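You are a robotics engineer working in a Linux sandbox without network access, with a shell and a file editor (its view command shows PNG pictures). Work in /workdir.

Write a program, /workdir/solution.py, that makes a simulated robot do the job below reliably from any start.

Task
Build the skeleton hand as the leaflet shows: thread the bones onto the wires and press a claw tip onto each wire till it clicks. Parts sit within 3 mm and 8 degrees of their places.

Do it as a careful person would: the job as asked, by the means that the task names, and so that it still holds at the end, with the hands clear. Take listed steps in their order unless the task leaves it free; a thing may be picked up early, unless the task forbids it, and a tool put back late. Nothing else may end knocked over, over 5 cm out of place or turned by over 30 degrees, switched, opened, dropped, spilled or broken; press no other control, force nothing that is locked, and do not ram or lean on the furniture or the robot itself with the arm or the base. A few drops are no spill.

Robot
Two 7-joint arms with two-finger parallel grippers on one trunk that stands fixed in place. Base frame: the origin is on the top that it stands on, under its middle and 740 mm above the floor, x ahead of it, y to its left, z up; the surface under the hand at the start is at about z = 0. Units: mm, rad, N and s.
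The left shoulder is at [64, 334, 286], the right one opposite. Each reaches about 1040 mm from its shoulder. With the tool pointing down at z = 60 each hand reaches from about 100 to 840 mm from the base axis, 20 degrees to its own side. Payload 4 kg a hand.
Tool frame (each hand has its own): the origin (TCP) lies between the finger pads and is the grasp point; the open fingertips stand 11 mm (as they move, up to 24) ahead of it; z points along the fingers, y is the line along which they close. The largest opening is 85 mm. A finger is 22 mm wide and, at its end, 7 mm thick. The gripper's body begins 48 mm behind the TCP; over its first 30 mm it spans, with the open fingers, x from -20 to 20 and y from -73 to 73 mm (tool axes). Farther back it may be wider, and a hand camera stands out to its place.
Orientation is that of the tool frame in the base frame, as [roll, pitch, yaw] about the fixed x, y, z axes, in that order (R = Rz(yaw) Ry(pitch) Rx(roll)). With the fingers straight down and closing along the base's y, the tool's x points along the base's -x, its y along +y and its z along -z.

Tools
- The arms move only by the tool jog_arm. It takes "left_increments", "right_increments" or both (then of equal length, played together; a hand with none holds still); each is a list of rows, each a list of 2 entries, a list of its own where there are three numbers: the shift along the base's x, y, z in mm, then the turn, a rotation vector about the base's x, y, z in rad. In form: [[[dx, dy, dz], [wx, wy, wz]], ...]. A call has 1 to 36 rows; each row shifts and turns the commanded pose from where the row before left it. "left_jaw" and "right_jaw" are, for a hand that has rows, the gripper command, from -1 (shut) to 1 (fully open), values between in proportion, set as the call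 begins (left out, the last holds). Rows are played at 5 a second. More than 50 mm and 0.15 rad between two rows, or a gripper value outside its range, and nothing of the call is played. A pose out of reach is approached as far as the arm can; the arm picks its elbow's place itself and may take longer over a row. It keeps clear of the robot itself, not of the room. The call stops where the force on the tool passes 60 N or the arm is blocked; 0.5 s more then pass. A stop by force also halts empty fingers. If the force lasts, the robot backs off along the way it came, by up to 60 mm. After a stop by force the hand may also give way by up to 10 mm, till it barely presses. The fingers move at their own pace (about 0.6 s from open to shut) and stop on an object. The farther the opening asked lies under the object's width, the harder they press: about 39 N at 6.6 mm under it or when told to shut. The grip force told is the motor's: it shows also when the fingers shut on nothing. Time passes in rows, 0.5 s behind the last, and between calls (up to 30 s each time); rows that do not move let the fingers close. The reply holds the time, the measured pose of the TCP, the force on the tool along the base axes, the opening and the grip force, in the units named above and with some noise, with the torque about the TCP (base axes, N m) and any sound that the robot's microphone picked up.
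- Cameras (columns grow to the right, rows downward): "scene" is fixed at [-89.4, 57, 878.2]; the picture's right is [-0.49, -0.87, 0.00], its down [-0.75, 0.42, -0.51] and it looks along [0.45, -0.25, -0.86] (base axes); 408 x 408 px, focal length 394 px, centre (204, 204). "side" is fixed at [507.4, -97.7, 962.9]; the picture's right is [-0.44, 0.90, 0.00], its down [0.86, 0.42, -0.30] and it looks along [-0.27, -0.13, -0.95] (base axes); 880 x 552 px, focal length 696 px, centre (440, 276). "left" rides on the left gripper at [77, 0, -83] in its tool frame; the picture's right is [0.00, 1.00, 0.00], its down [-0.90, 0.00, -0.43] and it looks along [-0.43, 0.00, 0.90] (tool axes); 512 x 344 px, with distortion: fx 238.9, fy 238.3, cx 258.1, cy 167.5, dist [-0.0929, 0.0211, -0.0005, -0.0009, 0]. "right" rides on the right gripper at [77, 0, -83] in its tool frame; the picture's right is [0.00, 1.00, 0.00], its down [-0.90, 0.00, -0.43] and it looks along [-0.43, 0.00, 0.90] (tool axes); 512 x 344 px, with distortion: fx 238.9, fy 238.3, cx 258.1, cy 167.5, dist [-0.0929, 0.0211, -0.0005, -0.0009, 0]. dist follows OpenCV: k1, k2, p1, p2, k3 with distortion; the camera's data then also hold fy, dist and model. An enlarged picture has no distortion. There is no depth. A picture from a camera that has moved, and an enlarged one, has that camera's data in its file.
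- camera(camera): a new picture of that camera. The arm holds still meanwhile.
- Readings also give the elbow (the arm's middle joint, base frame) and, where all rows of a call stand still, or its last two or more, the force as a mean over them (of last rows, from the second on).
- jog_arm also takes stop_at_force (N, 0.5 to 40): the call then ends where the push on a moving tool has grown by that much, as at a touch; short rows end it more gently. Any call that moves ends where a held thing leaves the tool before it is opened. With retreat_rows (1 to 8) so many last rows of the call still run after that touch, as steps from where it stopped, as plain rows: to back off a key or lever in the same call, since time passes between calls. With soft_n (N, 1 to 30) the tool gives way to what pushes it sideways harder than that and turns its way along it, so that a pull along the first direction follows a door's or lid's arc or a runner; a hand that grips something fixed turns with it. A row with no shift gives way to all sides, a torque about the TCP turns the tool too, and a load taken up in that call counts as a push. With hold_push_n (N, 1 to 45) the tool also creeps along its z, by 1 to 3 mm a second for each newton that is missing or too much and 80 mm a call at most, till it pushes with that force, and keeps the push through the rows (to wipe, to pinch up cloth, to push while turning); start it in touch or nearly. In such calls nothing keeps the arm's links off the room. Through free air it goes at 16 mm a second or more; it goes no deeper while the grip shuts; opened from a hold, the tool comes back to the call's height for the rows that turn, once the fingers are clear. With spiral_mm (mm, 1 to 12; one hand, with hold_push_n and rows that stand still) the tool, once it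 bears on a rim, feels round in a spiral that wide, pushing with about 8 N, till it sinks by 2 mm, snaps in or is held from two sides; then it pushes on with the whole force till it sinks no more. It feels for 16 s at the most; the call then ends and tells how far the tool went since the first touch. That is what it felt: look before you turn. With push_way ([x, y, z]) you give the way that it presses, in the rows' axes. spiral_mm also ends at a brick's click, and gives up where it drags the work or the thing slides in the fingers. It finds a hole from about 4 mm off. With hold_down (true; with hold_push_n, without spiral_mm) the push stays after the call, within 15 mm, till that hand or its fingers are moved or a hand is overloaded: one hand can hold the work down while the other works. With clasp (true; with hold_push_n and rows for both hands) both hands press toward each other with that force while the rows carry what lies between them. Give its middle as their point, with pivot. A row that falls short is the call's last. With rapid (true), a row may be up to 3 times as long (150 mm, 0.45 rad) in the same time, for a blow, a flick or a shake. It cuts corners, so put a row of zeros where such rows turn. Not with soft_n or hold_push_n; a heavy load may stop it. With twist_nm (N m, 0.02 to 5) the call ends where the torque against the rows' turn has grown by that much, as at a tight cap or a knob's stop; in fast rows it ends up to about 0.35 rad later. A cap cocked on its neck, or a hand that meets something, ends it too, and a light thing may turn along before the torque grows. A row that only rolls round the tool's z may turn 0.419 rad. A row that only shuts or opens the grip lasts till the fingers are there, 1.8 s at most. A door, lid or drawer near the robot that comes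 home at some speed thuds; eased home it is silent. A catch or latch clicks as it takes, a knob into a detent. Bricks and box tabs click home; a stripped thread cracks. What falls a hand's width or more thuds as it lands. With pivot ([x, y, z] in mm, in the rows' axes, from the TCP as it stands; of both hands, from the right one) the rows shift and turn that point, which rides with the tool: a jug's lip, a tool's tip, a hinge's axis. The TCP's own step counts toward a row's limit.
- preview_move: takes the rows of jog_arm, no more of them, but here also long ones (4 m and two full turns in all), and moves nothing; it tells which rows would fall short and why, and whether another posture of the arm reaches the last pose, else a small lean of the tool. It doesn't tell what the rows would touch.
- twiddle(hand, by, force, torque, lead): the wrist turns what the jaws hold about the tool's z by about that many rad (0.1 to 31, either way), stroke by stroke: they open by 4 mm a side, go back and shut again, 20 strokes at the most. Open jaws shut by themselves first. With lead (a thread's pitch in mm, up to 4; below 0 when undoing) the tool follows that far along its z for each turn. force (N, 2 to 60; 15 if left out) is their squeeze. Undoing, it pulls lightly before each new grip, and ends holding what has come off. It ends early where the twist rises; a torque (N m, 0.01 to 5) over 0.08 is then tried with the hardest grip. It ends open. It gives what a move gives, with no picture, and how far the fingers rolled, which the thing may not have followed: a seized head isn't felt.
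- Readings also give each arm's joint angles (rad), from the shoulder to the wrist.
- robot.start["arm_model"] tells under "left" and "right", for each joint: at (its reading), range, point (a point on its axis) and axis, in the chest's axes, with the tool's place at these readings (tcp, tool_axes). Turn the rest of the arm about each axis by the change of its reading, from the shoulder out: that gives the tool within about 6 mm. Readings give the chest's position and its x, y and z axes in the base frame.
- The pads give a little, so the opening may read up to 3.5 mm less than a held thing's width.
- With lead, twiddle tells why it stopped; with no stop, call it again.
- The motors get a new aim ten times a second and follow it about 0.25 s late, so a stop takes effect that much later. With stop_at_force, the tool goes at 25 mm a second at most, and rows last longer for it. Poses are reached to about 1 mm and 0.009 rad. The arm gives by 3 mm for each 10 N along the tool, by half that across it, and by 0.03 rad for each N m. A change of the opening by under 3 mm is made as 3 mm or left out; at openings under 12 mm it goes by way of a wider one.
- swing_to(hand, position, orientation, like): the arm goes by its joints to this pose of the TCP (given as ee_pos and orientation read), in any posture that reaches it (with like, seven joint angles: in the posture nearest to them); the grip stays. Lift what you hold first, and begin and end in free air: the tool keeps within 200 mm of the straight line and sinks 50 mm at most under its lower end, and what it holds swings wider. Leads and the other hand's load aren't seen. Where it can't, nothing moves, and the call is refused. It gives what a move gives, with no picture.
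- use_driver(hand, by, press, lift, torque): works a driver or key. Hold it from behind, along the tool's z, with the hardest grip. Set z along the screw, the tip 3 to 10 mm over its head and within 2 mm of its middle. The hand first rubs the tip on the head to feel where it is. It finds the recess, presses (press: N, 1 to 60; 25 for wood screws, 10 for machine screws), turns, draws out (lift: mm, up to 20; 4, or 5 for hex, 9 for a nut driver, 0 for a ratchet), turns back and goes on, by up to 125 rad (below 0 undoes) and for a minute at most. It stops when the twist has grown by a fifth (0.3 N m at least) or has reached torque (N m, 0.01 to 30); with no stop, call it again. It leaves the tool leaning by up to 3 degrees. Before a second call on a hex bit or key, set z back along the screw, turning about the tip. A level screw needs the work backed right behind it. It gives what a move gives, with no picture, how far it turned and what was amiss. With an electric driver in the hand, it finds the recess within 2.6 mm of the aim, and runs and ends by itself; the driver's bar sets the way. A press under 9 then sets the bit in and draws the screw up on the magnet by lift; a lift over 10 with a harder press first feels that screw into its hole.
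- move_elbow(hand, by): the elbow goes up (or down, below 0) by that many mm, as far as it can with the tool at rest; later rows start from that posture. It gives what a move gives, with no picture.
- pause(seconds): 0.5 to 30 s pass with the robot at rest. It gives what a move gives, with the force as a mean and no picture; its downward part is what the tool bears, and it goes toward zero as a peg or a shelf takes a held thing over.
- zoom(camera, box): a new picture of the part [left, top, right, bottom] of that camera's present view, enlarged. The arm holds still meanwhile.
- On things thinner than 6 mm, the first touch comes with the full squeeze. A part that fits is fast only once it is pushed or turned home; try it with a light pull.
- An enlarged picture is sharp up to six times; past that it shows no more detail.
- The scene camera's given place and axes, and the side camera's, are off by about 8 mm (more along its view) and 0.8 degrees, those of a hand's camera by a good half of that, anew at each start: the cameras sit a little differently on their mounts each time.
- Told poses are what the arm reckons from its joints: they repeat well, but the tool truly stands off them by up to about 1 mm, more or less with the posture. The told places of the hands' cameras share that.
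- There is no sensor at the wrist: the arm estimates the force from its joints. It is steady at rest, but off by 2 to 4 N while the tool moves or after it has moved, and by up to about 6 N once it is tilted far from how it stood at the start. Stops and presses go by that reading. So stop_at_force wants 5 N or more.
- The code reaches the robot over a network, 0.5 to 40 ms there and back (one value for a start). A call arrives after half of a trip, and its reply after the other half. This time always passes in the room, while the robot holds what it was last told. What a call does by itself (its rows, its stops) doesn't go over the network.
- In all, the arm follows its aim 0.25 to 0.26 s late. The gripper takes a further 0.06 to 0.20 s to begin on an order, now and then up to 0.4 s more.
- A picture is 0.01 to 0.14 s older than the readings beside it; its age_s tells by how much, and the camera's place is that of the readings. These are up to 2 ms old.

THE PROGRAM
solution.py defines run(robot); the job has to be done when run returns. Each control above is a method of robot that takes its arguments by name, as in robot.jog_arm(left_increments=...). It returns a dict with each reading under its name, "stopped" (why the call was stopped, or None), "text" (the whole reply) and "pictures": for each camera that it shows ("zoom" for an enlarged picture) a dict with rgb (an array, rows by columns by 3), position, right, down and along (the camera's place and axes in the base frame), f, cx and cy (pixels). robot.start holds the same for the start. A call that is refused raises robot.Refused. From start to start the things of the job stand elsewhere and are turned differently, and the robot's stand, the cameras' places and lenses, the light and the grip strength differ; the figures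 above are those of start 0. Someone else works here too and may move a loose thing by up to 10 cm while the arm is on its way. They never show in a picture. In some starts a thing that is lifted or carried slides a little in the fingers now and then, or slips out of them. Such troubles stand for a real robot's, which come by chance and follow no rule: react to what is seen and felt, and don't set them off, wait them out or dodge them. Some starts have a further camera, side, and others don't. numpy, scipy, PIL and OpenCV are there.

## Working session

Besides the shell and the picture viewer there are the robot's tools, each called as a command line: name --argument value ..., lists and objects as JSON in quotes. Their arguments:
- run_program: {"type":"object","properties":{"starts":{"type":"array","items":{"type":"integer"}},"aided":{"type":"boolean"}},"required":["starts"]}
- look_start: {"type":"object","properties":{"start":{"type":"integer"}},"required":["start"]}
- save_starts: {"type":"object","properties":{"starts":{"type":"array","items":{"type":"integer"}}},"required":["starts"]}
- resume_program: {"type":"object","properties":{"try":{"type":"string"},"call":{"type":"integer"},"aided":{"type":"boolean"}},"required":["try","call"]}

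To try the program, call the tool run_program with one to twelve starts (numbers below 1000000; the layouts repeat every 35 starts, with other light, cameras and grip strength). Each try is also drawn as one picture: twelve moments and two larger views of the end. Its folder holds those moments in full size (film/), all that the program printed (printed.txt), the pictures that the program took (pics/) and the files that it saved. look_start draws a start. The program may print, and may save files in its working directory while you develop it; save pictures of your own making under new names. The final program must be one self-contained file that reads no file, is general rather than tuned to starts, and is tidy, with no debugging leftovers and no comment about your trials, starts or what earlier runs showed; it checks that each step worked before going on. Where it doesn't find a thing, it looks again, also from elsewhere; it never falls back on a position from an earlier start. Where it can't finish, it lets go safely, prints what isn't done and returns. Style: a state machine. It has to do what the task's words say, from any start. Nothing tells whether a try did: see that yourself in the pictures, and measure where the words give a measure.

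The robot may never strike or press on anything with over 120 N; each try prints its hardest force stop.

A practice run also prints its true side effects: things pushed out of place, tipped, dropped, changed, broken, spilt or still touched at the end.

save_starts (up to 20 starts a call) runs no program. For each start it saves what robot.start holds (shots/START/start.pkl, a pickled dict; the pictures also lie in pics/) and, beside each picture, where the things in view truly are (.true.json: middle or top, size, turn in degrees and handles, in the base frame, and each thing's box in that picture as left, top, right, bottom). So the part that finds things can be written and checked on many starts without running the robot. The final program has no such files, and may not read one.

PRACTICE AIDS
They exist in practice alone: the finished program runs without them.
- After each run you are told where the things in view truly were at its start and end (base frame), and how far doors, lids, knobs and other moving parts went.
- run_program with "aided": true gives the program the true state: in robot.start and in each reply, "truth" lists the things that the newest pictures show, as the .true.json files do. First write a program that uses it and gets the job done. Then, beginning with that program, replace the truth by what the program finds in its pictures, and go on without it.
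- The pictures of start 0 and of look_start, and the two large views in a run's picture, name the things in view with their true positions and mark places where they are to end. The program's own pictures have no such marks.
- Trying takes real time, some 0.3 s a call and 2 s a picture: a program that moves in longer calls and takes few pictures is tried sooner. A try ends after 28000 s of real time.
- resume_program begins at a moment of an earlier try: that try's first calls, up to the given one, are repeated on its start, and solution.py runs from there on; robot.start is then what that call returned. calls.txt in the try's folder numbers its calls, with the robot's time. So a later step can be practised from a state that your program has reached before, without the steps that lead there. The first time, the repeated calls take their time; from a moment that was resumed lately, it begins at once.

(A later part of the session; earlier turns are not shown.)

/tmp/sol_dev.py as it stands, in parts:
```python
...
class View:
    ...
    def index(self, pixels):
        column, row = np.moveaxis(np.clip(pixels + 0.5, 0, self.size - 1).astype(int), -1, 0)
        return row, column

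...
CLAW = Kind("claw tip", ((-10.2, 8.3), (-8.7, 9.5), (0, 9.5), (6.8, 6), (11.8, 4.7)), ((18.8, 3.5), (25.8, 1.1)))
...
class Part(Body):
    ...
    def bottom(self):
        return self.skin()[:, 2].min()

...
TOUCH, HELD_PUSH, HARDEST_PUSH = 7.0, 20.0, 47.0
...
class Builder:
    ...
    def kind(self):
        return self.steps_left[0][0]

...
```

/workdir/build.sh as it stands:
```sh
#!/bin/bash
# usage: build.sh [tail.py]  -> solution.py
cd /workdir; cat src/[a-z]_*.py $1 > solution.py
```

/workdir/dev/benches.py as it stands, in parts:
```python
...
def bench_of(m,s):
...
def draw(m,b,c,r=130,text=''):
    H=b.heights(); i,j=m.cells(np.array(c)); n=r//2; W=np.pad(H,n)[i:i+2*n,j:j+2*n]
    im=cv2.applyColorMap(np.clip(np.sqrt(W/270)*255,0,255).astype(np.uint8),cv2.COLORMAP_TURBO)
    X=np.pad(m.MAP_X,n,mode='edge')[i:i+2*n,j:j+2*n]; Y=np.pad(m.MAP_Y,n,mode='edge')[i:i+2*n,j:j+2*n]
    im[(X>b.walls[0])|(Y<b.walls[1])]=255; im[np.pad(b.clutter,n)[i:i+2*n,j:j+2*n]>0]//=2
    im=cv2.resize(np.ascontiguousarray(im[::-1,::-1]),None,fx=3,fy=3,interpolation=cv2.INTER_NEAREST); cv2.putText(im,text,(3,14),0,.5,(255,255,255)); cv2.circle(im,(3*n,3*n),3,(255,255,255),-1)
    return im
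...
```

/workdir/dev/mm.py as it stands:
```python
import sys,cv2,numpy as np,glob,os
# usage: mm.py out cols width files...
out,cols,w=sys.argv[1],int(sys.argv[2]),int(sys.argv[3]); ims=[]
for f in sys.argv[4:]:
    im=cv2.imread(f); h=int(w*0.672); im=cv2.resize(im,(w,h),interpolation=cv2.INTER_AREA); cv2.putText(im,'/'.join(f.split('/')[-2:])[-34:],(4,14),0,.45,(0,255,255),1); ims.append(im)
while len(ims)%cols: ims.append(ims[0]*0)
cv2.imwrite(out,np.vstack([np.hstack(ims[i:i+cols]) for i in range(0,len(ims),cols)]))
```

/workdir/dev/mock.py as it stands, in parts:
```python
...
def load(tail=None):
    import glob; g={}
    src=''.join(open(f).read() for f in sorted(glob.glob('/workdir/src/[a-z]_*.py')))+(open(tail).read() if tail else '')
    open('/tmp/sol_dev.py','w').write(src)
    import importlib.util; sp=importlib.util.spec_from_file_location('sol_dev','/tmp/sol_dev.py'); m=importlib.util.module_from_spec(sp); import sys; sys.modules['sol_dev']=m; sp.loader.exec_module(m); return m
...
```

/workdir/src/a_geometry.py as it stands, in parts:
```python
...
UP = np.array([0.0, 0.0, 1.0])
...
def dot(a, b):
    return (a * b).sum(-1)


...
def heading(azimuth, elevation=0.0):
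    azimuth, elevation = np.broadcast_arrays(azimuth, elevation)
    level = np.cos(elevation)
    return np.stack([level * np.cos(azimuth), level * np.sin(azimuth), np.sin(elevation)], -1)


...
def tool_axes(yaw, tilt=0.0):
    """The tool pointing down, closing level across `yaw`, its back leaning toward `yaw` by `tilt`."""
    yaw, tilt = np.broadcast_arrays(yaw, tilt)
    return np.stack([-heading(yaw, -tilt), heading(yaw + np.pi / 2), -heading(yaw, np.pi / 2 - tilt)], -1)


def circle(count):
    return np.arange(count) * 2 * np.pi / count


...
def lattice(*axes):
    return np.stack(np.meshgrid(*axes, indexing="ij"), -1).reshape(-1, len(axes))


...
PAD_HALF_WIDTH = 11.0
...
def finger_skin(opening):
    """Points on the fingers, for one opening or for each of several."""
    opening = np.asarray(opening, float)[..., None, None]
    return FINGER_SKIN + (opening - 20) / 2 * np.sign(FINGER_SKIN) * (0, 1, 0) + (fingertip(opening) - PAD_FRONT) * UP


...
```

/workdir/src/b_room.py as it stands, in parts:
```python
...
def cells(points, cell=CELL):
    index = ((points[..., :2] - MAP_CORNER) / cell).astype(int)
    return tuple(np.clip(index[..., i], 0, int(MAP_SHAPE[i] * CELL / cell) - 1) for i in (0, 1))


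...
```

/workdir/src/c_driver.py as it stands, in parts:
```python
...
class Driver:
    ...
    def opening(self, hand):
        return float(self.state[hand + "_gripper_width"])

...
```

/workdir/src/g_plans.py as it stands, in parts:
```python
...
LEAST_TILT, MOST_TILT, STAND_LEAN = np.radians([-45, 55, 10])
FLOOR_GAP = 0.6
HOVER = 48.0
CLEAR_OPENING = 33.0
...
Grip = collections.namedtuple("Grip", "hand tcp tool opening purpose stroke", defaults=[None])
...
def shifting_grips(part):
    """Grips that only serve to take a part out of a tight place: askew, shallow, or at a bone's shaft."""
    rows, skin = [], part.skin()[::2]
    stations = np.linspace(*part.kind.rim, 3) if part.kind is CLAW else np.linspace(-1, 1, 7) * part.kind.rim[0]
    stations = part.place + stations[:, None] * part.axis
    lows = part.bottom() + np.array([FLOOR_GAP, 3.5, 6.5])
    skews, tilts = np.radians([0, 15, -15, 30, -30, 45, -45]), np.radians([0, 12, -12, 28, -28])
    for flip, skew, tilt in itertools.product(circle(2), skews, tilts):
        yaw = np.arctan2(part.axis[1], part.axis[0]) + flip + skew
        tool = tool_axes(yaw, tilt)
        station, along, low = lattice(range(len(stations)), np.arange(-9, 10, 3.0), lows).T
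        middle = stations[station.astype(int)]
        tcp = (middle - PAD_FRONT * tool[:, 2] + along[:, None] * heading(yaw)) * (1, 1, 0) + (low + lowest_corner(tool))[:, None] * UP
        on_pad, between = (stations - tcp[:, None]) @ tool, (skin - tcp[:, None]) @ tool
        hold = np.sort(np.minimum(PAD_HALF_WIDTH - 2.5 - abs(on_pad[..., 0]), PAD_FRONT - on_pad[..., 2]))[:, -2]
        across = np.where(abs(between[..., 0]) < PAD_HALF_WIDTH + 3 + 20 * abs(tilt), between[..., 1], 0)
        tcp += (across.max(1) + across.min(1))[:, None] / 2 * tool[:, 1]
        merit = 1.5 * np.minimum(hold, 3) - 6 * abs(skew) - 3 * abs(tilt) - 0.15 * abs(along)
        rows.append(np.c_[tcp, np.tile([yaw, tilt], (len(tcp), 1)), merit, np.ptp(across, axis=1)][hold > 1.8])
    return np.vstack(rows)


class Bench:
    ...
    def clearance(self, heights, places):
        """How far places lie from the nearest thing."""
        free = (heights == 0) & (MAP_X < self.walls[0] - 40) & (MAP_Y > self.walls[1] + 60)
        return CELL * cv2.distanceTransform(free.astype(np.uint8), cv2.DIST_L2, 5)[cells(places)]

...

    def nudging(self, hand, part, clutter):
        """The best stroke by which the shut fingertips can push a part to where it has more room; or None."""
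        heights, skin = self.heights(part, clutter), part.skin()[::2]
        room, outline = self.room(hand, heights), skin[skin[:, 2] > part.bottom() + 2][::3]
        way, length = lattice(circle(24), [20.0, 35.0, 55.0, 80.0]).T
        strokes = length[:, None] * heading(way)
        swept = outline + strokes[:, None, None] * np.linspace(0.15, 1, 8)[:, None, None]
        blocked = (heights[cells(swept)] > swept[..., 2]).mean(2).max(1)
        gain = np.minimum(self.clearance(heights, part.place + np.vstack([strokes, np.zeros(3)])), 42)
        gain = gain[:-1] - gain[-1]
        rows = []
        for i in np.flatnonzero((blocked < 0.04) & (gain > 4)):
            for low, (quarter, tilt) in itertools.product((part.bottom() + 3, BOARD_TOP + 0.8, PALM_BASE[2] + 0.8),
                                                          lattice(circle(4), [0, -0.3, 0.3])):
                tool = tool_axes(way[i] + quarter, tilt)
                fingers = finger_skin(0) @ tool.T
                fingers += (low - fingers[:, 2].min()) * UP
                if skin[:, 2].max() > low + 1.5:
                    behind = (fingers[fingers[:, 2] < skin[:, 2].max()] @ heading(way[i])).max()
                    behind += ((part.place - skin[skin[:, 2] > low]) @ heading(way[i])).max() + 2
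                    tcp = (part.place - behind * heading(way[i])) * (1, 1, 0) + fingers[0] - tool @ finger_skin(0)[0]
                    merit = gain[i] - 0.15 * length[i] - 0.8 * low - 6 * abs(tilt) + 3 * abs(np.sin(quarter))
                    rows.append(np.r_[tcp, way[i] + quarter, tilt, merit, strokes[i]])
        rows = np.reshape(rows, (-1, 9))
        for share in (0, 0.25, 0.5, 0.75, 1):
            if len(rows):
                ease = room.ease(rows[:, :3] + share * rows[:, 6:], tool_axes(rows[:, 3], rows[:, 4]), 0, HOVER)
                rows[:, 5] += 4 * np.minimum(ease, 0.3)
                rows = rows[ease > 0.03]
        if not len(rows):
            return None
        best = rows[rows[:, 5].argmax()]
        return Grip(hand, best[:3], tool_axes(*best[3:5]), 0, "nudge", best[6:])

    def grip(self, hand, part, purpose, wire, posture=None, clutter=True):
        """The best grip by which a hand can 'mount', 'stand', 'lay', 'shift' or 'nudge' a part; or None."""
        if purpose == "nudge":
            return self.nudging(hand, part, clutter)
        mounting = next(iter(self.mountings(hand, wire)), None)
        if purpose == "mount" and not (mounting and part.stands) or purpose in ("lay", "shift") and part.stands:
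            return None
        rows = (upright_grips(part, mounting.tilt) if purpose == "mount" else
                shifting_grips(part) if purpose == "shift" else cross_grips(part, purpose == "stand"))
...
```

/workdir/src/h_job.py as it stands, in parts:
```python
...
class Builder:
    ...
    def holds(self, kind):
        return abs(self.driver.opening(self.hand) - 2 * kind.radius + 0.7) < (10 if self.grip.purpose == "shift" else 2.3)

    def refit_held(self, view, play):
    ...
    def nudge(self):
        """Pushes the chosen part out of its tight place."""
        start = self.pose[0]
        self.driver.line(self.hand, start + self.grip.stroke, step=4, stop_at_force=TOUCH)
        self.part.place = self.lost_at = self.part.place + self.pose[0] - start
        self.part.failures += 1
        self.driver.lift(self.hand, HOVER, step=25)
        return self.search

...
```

```bash
cd /workdir; for s in 2 25 0; do echo == $s; grep -A12 "PICK" runs/023_start$s/log.txt | grep -v "fit\|palm\|^--\|CHOOSE\|INSPECT\|SEARCH" | sed 's/stopped in row/row/; s/(\(right\|left\) hand): the force on the tool changed[^[]*/T /; s/; the comma[^[]*//; s/ cpu .*//; s/  */ /g; s/\[ /[/g' | cut -c1-200 | head -60; done
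```

```text
== 2
[98] t=104 PICK left ('claw tip', 0)
 move 102 [259.5, -336.0, 43.5] F [-0.6, 0.7, -1.1] w 0.0 corner 17.0 
 move 103 [260.1, -337.0, 39.1] F [-1.0, 0.7, -1.5] w 0.0 corner 12.6 
[103] t=111 NUDGE left ('claw tip', 0)
 move 104 [243.3, -347.0, 40.7] F [2.2, 2.8, 2.8] w 0.0 corner 14.2 
 grip left nudge part [217.89 -414. 9.13] [0.04 -0.96 -0.28] tcp [242.68 -414. 39.21] tilt 17 y [-1. 0.] 0 [-20. 0. 0.] fail 0.0
[117] t=137 PICK left ('claw tip', 0)
 move 121 [243.3, -414.1, 42.8] F [0.4, 2.1, 0.0] w 0.0 corner 16.3 
 move 122 [243.5, -414.0, 39.4] F [0.7, 1.9, -0.3] w 0.0 corner 12.9 
[122] t=145 NUDGE left ('claw tip', 0)
 move 123 [223.5, -414.5, 43.3] F [-0.1, 2.7, 2.6] w 0.0 corner 16.8 
 grip left nudge part [368.44 -324.52 9.49] [-0.39 -0.92 -0.01] tcp [349.45 -343.5 39.21] tilt 17 y [-0.71 -0.71] 0 [56.57 56.57 0. ] fail 0.0
[136] t=166 PICK left ('claw tip', 0)
 move 140 [362.7, -347.3, 42.5] F [-2.3, 0.9, -1.9] w 0.0 corner 16.0 
 move 141 [363.1, -348.4, 44.0] F [-2.3, 0.2, -1.2] w 0.0 corner 17.5 
 move 142 [363.0, -347.3, 42.7] F [-2.1, 0.4, -0.6] w 0.0 corner 16.2 
 move 143 [361.5, -348.9, 42.2] F [-1.7, -0.1, -1.8] w 0.0 corner 15.7 
 move 144 [363.0, -346.9, 40.0] F [-0.8, 0.6, -1.0] w 0.0 corner 13.5 
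[144] t=174 NUDGE left ('claw tip', 0)
 move 145 [367.9, -321.8, 43.9] F [-1.4, 0.1, 2.9] w 0.0 corner 17.4 row 9 T 
 grip left nudge part [238.47 -346.87 9.11] [0.56 0.78 -0.28] tcp [262.01 -333.28 39.21] tilt -17 y [0.5 -0.87] 0 [-17.32 -10. 0. ] fail 1.0
[158] t=199 PICK left ('claw tip', 0)
 move 162 [261.3, -333.0, 42.7] F [-0.8, 1.6, 1.0] w 0.0 corner 16.2 
 move 163 [261.5, -334.1, 43.1] F [-0.3, 1.6, 0.5] w 0.0 corner 16.6 
 move 164 [261.6, -334.1, 43.9] F [-0.6, 1.0, 0.9] w 0.0 corner 17.4 
 move 165 [261.2, -333.6, 39.0] F [-0.1, 0.8, 1.1] w 0.0 corner 12.5 
[165] t=208 NUDGE left ('claw tip', 0)
 move 166 [244.3, -344.2, 40.5] F [2.8, 1.5, 1.5] w 0.0 corner 14.0 
 grip left nudge part [212.39 -414.16 9.13] [0.1 -0.96 -0.28] tcp [220.8 -382.79 29.41] tilt 17 y [-0.97 0.26] 0 [-5.18 -19.32 0. ] fail 1.0
[180] t=242 PICK left ('claw tip', 0)
 move 184 [221.9, -383.6, 32.6] F [0.4, 3.3, -0.2] w 0.0 corner 6.1 
 move 185 [221.9, -383.3, 34.4] F [0.5, 3.3, 0.4] w 0.0 corner 7.9 
 move 186 [220.8, -383.7, 33.3] F [0.3, 2.5, 0.3] w 0.0 corner 6.8 
 move 187 [221.6, -383.4, 32.9] F [1.2, 2.8, 1.1] w 0.0 corner 6.4 
 move 188 [221.8, -383.5, 29.7] F [-0.5, 2.8, 0.3] w 0.0 corner 3.2 
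[188] t=252 NUDGE left ('claw tip', 0)
 move 189 [216.5, -402.4, 29.1] F [0.2, 3.8, 0.8] w 0.0 corner 2.6 
 grip left nudge part [367.15 -322.2 9.1 ] [-0.51 -0.82 -0.28] tcp [360.94 -345.37 39.21] tilt 17 y [-0.26 -0.97] 0 [5.18 19.32 0. ] fail 1.0
[202] t=272 PICK left ('claw tip', 0)
 move 206 [361.5, -345.6, 42.4] F [-0.7, 2.1, -0.2] w 0.0 corner 15.9 
 move 207 [361.2, -345.6, 43.8] F [-0.4, 2.1, 0.5] w 0.0 corner 17.3 
 move 208 [361.2, -346.6, 43.2] F [-0.3, 2.1, -1.1] w 0.0 corner 16.7 
 move 209 [360.8, -345.7, 43.3] F [0.2, 1.8, -0.8] w 0.0 corner 16.8 
 move 210 [361.8, -346.1, 38.9] F [-0.7, 1.3, -0.2] w 0.0 corner 12.4 
[210] t=280 NUDGE left ('claw tip', 0)
 move 211 [366.8, -327.6, 41.2] F [-1.3, -0.8, 3.4] w 0.0 corner 14.7 
 grip right nudge part [239.66 -346.13 9.1 ] [0.61 0.74 -0.28] tcp [226.48 -368.97 39.21] tilt -17 y [-0.5 -0.87] 0 [40. 69.28 0. ] fail 2.0
[225] t=316 PICK right ('claw tip', 0)
 move 229 [227.5, -370.5, 43.4] F [0.4, -2.0, -0.3] w 0.0 corner 16.9 
 move 230 [228.4, -369.8, 43.2] F [0.1, -1.8, -0.4] w 0.0 corner 16.7 
 move 231 [228.9, -370.0, 43.3] F [-0.1, -2.4, -1.4] w 0.0 corner 16.8 
 move 232 [226.8, -370.1, 42.1] F [-0.2, -1.9, -1.2] w 0.0 corner 15.6 
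 move 233 [228.2, -369.8, 39.3] F [0.9, -1.4, -1.6] w 0.0 corner 12.8 
[233] t=324 NUDGE right ('claw tip', 0)
 move 234 [242.4, -345.8, 39.5] F [-0.6, -2.0, -0.7] w 0.0 corner 13.0 row 9 T 
 grip right nudge part [367.88 -321.76 9.11] [-0.57 -0.77 -0.28] tcp [367.88 -345.22 39.21] tilt -17 y [-0. -1.] 0 [0. 20. 0.] fail 2.0
[247] t=346 PICK right ('claw tip', 0)
 move 251 [369.1, -345.9, 42.9] F [-0.9, -0.2, -0.5] w 0.0 corner 16.4 
 move 252 [368.5, -345.0, 42.9] F [-0.7, -1.1, -0.4] w 0.0 corner 16.4 
 move 253 [369.6, -345.8, 43.3] F [0.5, -1.3, -0.3] w 0.0 corner 16.8 
== 25
[98] t=99 PICK left ('claw tip', 0)
 move 102 [347.5, -2.6, 40.3] F [-1.2, -0.3, -0.3] w 0.0 corner 16.0 
 move 103 [348.3, -2.6, 41.4] F [-1.6, -1.4, -0.5] w 0.0 corner 17.0 
 move 104 [347.8, -3.0, 41.0] F [-1.6, -1.9, -0.3] w 0.0 corner 16.7 
 move 105 [348.0, -3.0, 41.1] F [-1.0, -2.0, 0.5] w 0.0 corner 16.8 
 move 106 [348.0, -1.8, 36.2] F [-1.4, -1.2, 1.0] w 0.0 corner 11.9 
[106] t=113 NUDGE left ('claw tip', 0)
 move 107 [358.1, -19.7, 38.3] F [-1.3, 0.3, 2.2] w 0.0 corner 13.9 
 grip left nudge part [362.69 -29.58 9.13] [-0.94 -0.18 -0.28] tcp [325.34 -19.57 27.25] tilt 0 y [0.97 -0.26] 0 [53.13 -14.24 0. ] fail 1.0
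[120] t=138 PICK left ('claw tip', 0)
 move 124 [325.0, -18.6, 31.5] F [-1.1, -1.3, 0.1] w 0.0 corner 7.2 
 move 125 [325.0, -19.9, 31.5] F [-1.2, -1.5, 0.0] w 0.0 corner 7.2 
 move 126 [325.8, -19.1, 31.5] F [-1.6, -1.7, 0.0] w 0.0 corner 7.2 
 move 127 [325.6, -19.3, 31.4] F [-1.0, -1.6, -0.1] w 0.0 corner 7.1 
 move 128 [325.8, -19.3, 25.9] F [-2.3, -1.7, 0.7] w 0.0 corner 1.6 
[128] t=146 NUDGE left ('claw tip', 0)
 move 129 [345.1, -24.8, 26.9] F [-2.5, -1.2, 1.0] w 0.0 corner 2.6 
 grip right nudge part [369.38 -29.4 9.12] [-0.92 -0.28 -0.28] tcp [333.28 -19.72 27.25] tilt 0 y [0.97 -0.26] 0 [19.32 -5.18 0. ] fail 2.0
[143] t=178 PICK right ('claw tip', 0)
 move 147 [333.2, -21.5, 31.5] F [1.4, -2.0, 0.1] w 0.0 corner 7.1 
 move 148 [334.4, -20.2, 31.6] F [0.5, -1.0, -0.7] w 0.0 corner 7.2 
 move 149 [333.0, -21.5, 30.9] F [0.7, -1.1, -0.8] w 0.0 corner 6.5 
 move 150 [333.7, -20.7, 31.3] F [0.7, -0.8, -0.2] w 0.0 corner 6.9 
 move 151 [333.4, -21.2, 26.7] F [0.7, -0.1, -0.3] w 0.0 corner 2.4 
[151] t=186 NUDGE right ('claw tip', 0)
 move 152 [360.3, -28.2, 27.7] F [-0.6, -0.4, 0.2] w 0.0 corner 3.4 row 9 T 
 grip left nudge part [384.62 -29.58 9.13] [-0.83 -0.49 -0.28] tcp [352.04 -20.85 27.25] tilt 0 y [0.97 -0.26] 0 [33.81 -9.06 0. ] fail 3.0
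[166] t=219 PICK left ('claw tip', 0)
 move 170 [353.0, -19.2, 30.5] F [-0.6, -1.5, -0.2] w 0.0 corner 6.2 
 move 171 [351.8, -19.9, 31.3] F [-0.8, -1.7, 0.1] w 0.0 corner 7.0 
 move 172 [352.7, -19.1, 31.2] F [-1.3, -1.2, 0.4] w 0.0 corner 6.9 
 move 173 [352.6, -19.1, 31.3] F [-1.1, -1.9, 0.1] w 0.0 corner 7.0 
 move 174 [351.9, -18.9, 27.5] F [-1.1, -1.5, -0.1] w 0.0 corner 3.2 
[174] t=227 NUDGE left ('claw tip', 0)
 move 175 [386.5, -27.9, 28.0] F [-1.8, -2.6, 0.8] w 0.0 corner 3.7 
 grip left nudge part [405.22 -32.75 9.11] [-0.75 -0.6 -0.28] tcp [382.78 -19.79 27.25] tilt 0 y [0.87 -0.5 ] 0 [17.32 -10. 0. ] fail 4.0
[188] t=246 PICK left ('claw tip', 0)
 move 192 [383.5, -19.3, 31.4] F [-0.4, -1.8, -0.2] w 0.0 corner 7.1 
 move 193 [382.5, -19.8, 31.3] F [-0.2, -2.0, 0.0] w 0.0 corner 7.0 
 move 194 [383.2, -19.2, 31.2] F [-1.0, -2.4, 0.3] w 0.0 corner 6.9 
 move 195 [383.4, -19.3, 31.3] F [0.8, -2.2, 0.0] w 0.0 corner 7.0 
 move 196 [382.7, -20.0, 27.4] F [-0.5, -2.1, -0.6] w 0.0 corner 3.1 
[196] t=254 NUDGE left ('claw tip', 0)
 move 197 [400.4, -29.8, 27.2] F [-1.7, -1.3, 0.2] w 0.0 corner 2.9 
 grip left nudge part [413.21 -59.61 9.12] [-0.93 0.25 -0.28] tcp [413.21 -86.94 27.25] tilt 0 y [-0. -1.] 0 [0. 20. 0.] fail 5.0
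[210] t=279 PICK left ('claw tip', 0)
 move 214 [413.5, -86.2, 30.6] F [-1.1, -1.1, 0.9] w 0.0 corner 6.3 
 move 215 [414.2, -87.2, 31.7] F [-1.4, -1.1, 1.8] w 0.0 corner 7.4 
 move 216 [414.6, -87.2, 30.3] F [-0.2, -1.1, 1.4] w 0.0 corner 5.9 
 move 217 [413.4, -86.2, 31.7] F [-0.6, -1.5, 0.0] w 0.0 corner 7.3 
 move 218 [413.7, -86.8, 26.5] F [-1.5, -1.3, 0.4] w 0.0 corner 2.2 
[218] t=289 NUDGE left ('claw tip', 0)
 move 219 [414.4, -66.8, 27.5] F [-0.5, -0.3, 0.3] w 0.0 corner 3.2 
 grip right nudge part [413.27 -45.16 9.1 ] [-0.96 -0.09 -0.28] tcp [372.29 -45.16 27.25] tilt 0 y [1. -0.] 0 [20. 0. 0.] fail 6.0
[233] t=321 PICK right ('claw tip', 0)
 move 237 [372.5, -45.7, 31.2] F [1.8, 0.0, 1.1] w 0.0 corner 6.8 
 move 238 [373.3, -46.0, 31.8] F [1.6, 0.5, 0.5] w 0.0 corner 7.5 
 move 239 [371.6, -47.4, 31.3] F [1.0, 0.8, 0.0] w 0.0 corner 6.9 
 move 240 [371.8, -46.3, 31.3] F [1.3, 0.5, 0.1] w 0.0 corner 6.9 
 move 241 [372.8, -46.4, 27.0] F [1.7, 0.1, 0.6] w 0.0 corner 2.7 
== 0
[97] t=101 PICK left ('claw tip', 0)
 move 101 [263.6, -55.6, 30.7] F [0.8, -0.7, 0.0] w 0.0 corner 6.4 
 move 102 [264.3, -55.1, 31.7] F [-0.2, 1.1, -0.2] w 0.0 corner 7.4 
 move 103 [265.0, -55.3, 31.7] F [0.1, 1.3, 0.0] w 0.0 corner 7.4 
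 move 104 [263.7, -55.9, 30.8] F [0.5, 1.5, 0.6] w 0.0 corner 6.5 
 move 105 [263.6, -55.3, 27.2] F [-0.8, 0.9, 0.7] w 0.0 corner 2.9 
[105] t=109 NUDGE left ('claw tip', 0)
 move 106 [283.3, -60.5, 26.7] F [0.5, 1.8, 0.8] w 0.0 corner 2.4 
 grip left nudge part [176.28 -398.03 9.12] [-0.89 0.36 -0.28] tcp [198.71 -375.6 29.41] tilt 17 y [-0.71 0.71] 0 [-14.14 -14.14 0. ] fail 0.0
[119] t=137 PICK left ('claw tip', 0)
 move 123 [197.0, -416.2, 33.5] F [0.8, -0.2, 0.0] w 0.0 corner 7.0 
 move 124 [196.7, -417.0, 30.1] F [-0.6, 0.2, -0.6] w 0.0 corner 3.6 
[124] t=146 NUDGE left ('claw tip', 0)
 move 125 [182.2, -403.0, 30.5] F [2.3, -1.5, 0.1] w 0.0 corner 4.0 
[136] t=176 SURVEY left ('claw tip', 0)
[136] t=176 FINISH left ('claw tip', 0)
END 192.0 troubles 0 surveys 2 searches 2 left 5
```

```bash
cd /workdir && cat > /tmp/t.py <<'EOF'
from dev.benches import *
m=load(); ims=[]
for s,c in ((2,(237,-349)),(25,(357,-19)),(9,(404,-298)),(0,(291,-63))):
    b=bench_of(m,s); ims.append(draw(m,b,np.array(c+(0,),float),r=90,text=str(s)))
cv2.imwrite('v/a.png',np.hstack(ims))
EOF
./py /tmp/t.py; ls runs/023_start2/f | head -12; ./py dev/mm.py v/b.png 3 360 $(ls runs/023_start2/f/*inspect* | head -2) $(ls runs/023_start2/f/*pick* | head -1); ./py -c "
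import cv2,numpy as np
a=cv2.imread('v/a.png');b=cv2.imread('v/b.png');w=max(a.shape[1],b.shape[1]);cv2.imwrite('v/a.png',np.vstack([np.pad(x,((0,0),(0,w-x.shape[1]),(0,0))) for x in (a,b)]))"
```

```text
0096_inspect.jpg
0098_inspect.jpg
0100_pick.jpg
0115_inspect.jpg
0117_inspect.jpg
0119_pick.jpg
0134_inspect.jpg
0136_inspect.jpg
0138_pick.jpg
0156_inspect.jpg
0158_inspect.jpg
0160_pick.jpg
```

View /workdir/v/a.png

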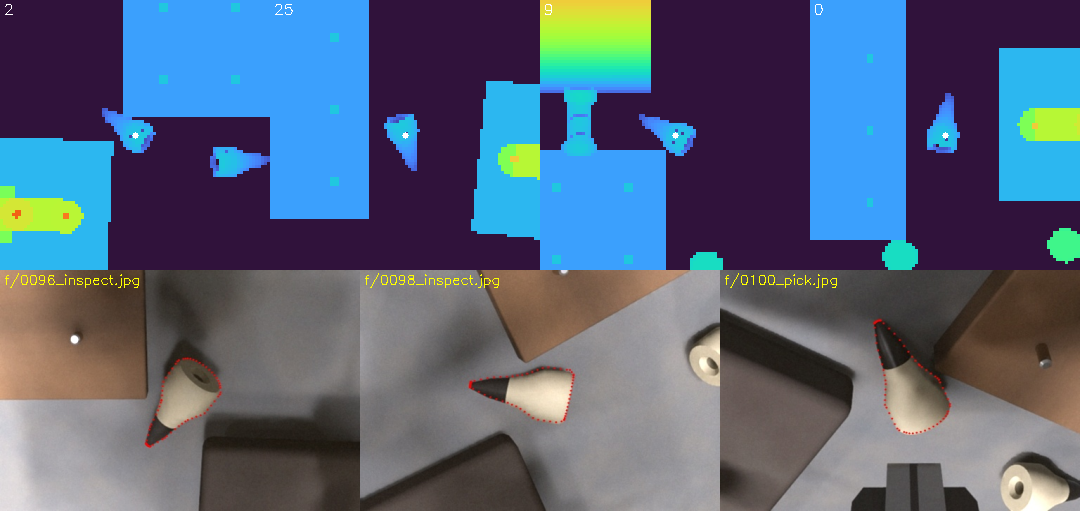

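```bash
cd /workdir && cat > /tmp/e.py <<'EOF'
from dev.ed import ed
import re,glob
f=glob.glob('/workdir/src/g_*.py')[0]; s=open(f).read()
a=s.index('    def nudging('); b=s.index('    def grip(self')
s=s[:a]+'''    def nudging(self, hand, part, clutter):
        """The best stroke by which the shut fingertips can push a part to where it has more room; or None."""
        heights, skin = self.heights(part, clutter), part.skin()[::2]
        way, length, quarter, tilt = lattice(circle(24), [20.0, 35.0, 55.0, 80.0], circle(4), [0, -0.3, 0.3]).T
        strokes, tools = length[:, None] * heading(way), tool_axes(way + quarter, tilt)
        swept = skin[::5] + strokes[:, None, None] * np.linspace(0.15, 1, 8)[:, None, None]
        blocked = (heights[cells(swept)] > swept[..., 2] + 1).mean(2).max(1)
        gain = np.minimum(self.clearance(heights, part.place + np.vstack([np.zeros(3), strokes])), 42)
        gain = gain[1:] - gain[0]
        fingers = finger_skin(0) @ np.swapaxes(tools, 1, 2)
        height = part.bottom() + NUDGE_HEIGHT - fingers[..., 2].min(1)
        front = np.where(fingers[..., 2] + height[:, None] < skin[:, 2].max(), dot(fingers, heading(way)[:, None]), 0)
        behind = front.max(1) + ((part.place - skin) @ heading(way).T).max(0) + 2
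        tcp = (part.place - behind[:, None] * heading(way)) * (1, 1, 0) + height[:, None] * UP
        merit = gain - 0.12 * length - 6 * abs(tilt) + 3 * abs(np.cos(quarter)) + 3 * np.sin(part.failures * (way + 1))
        room, good = self.room(hand, heights), np.flatnonzero((blocked < 0.04) & (gain > 3))
        for share in (0, 0.25, 0.5, 0.75, 1):
            if len(good):
                ease = room.ease(tcp[good] + share * strokes[good], tools[good], 0, HOVER)
                merit[good] += 4 * np.minimum(ease, 0.3)
                good = good[ease > 0.03]
        best = max(good, key=merit.__getitem__, default=None)
        return None if best is None else Grip(hand, tcp[best], tools[best], 0, "nudge", strokes[best])

'''+s[b:]
open(f,'w').write(s)
ed('g','''FLOOR_GAP = 0.6
''','''FLOOR_GAP, NUDGE_HEIGHT = 0.6, 2.5
''',
'''askew, shallow, or at a bone's shaft."""''','''askew, shallow, or where it is thin."""''',
'''    stations = np.linspace(*part.kind.rim, 3) if part.kind is CLAW else np.linspace(-1, 1, 7) * part.kind.rim[0]
    stations = part.place + stations[:, None] * part.axis
''','''    stations = np.arange(-8.7, 22, 4.35) if part.kind is CLAW else np.linspace(-1, 1, 7) * part.kind.rim[0]
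    thinness = part.kind.radius - np.interp(stations, *part.kind.profile.T)
    stations = part.place + stations[:, None] * part.axis
''',
'''        merit = 1.5 * np.minimum(hold, 3) - 6 * abs(skew) - 3 * abs(tilt) - 0.15 * abs(along)
''','''        merit = 1.5 * np.minimum(hold, 4) - 6 * abs(skew) - 3 * abs(tilt) - 0.15 * abs(along)
        merit -= 0.8 * np.where(abs(on_pad[..., 0]) < PAD_HALF_WIDTH, thinness, 9).min(1)
''')
ed('h','''        return abs(self.driver.opening(self.hand) - 2 * kind.radius + 0.7) < (10 if self.grip.purpose == "shift" else 2.3)
''','''        opening = self.driver.opening(self.hand)
        return 3 < opening < 30 if self.grip.purpose == "shift" else abs(opening - 2 * kind.radius + 0.7) < 2.3
''',
'''step=4, stop_at_force=TOUCH)
        self.part.place''','''step=4, stop_at_force=2 * TOUCH)
        self.part.place''')
EOF
./py /tmp/e.py && ./build.sh && time ./py dev/plan_all.py 0 1 2 3 4 7 9 10 25 29 | grep -v "^[0-9]"
```

```text
   shift right 0 [ 492.96 -477.18    9.12] skew 14 low 0.6 tilt 12 None open 36 held [ 6.26  0.   19.28]
   shift right 0 [291.2  -62.95   9.13] skew 29 low 3.5 tilt 0 None open 32 held [ 4.24 -0.   18.69]
   shift right 1 [ 273.03 -336.07    9.48] skew 45 low 0.6 tilt -28 None open 47 held [ 6.33 -0.   16.75]
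   shift right 3 [ 465.15 -284.35   10.49] skew 15 low 3.5 tilt -28 None open 45 held [ 4.44 -0.   19.89]
   shift right 4 [140.82 183.79   9.1 ] skew 43 low 0.6 tilt 0 None open 41 held [ 5.91 -0.   15.82]
   shift right 7 [ 462.75 -385.03   10.5 ] skew 0 low 6.5 tilt 0 None open 33 held [ 0.67  0.   20.32]
   shift right 7 [250.3  -53.99   9.13] skew -43 low 0.6 tilt -12 None open 43 held [ 7.42  0.   16.36]
   shift right 9 [ 413.14 -234.41   12.7 ] skew 0 low 6.5 tilt 0 None open 36 held [ 7.59 -0.   18.11]
   shift right 9 [ 403.52 -297.56    9.13] skew -29 low 3.5 tilt -12 None open 38 held [-7.78 -0.   22.55]
   shift right 9 [159.26   5.37   9.12] skew -14 low 0.6 tilt 0 None open 35 held [ 3.  -0.  15.8]
   shift left 10 [248.64 414.61   9.12] skew -43 low 0.6 tilt -12 None open 46 held [-9.97  0.   20.07]
   shift right 10 [491.09 -69.51  21.13] skew -14 low 12.6 tilt 0 None open 35 held [ 8.08 -0.   15.79]
   shift right 25 [357.   -18.93   9.12] skew -29 low 3.5 tilt 0 None open 37 held [ 7.24 -0.   18.7 ]
   shift right 29 [ 283.36 -280.6     9.11] skew 0 low 0.6 tilt 12 None open 34 held [ 8.32 -0.   19.73]
real	0m34.029s
user	0m33.441s
sys	0m0.556s
```

```bash
cd /workdir && cat > /tmp/e.py <<'EOF'
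from dev.ed import ed
ed('g','''[20.0, 35.0, 55.0, 80.0]''','''[14.0, 22.0, 35.0, 55.0, 80.0]''',
'''np.flatnonzero((blocked < 0.04) & (gain > 3))''','''np.flatnonzero(blocked < 0.04)''',
'''gain - 0.12 * length - 6''','''gain + 0.3 * np.minimum(length, 25) - 0.12 * length - 6''')
EOF
./py /tmp/e.py && ./build.sh && time ./py dev/plan_all.py 2; echo '{}' > dev/opt.json; ./build.sh dev/t_log.py
```

```text
   nudge right 2 [ 237.29 -348.99    9.11] skew -64 low 2.4 tilt -17 [ 5.69 21.25  0.  ] open 0 held [ 5.85  0.   18.92]
2 l^rm36/-11 l^rm36/-11 l^rm36/-11 l^rm36/-11 l^rm36/-11 s^rm36/-11 s^rm36/-11 s^rm36/-11 s^rm36/-11 c_rl34/-10 c_rl34/-10 c_rl34/-10 c_rs26/-45 c_rn0/-17 2s
real	0m3.228s
user	0m3.051s
sys	0m0.176s
```

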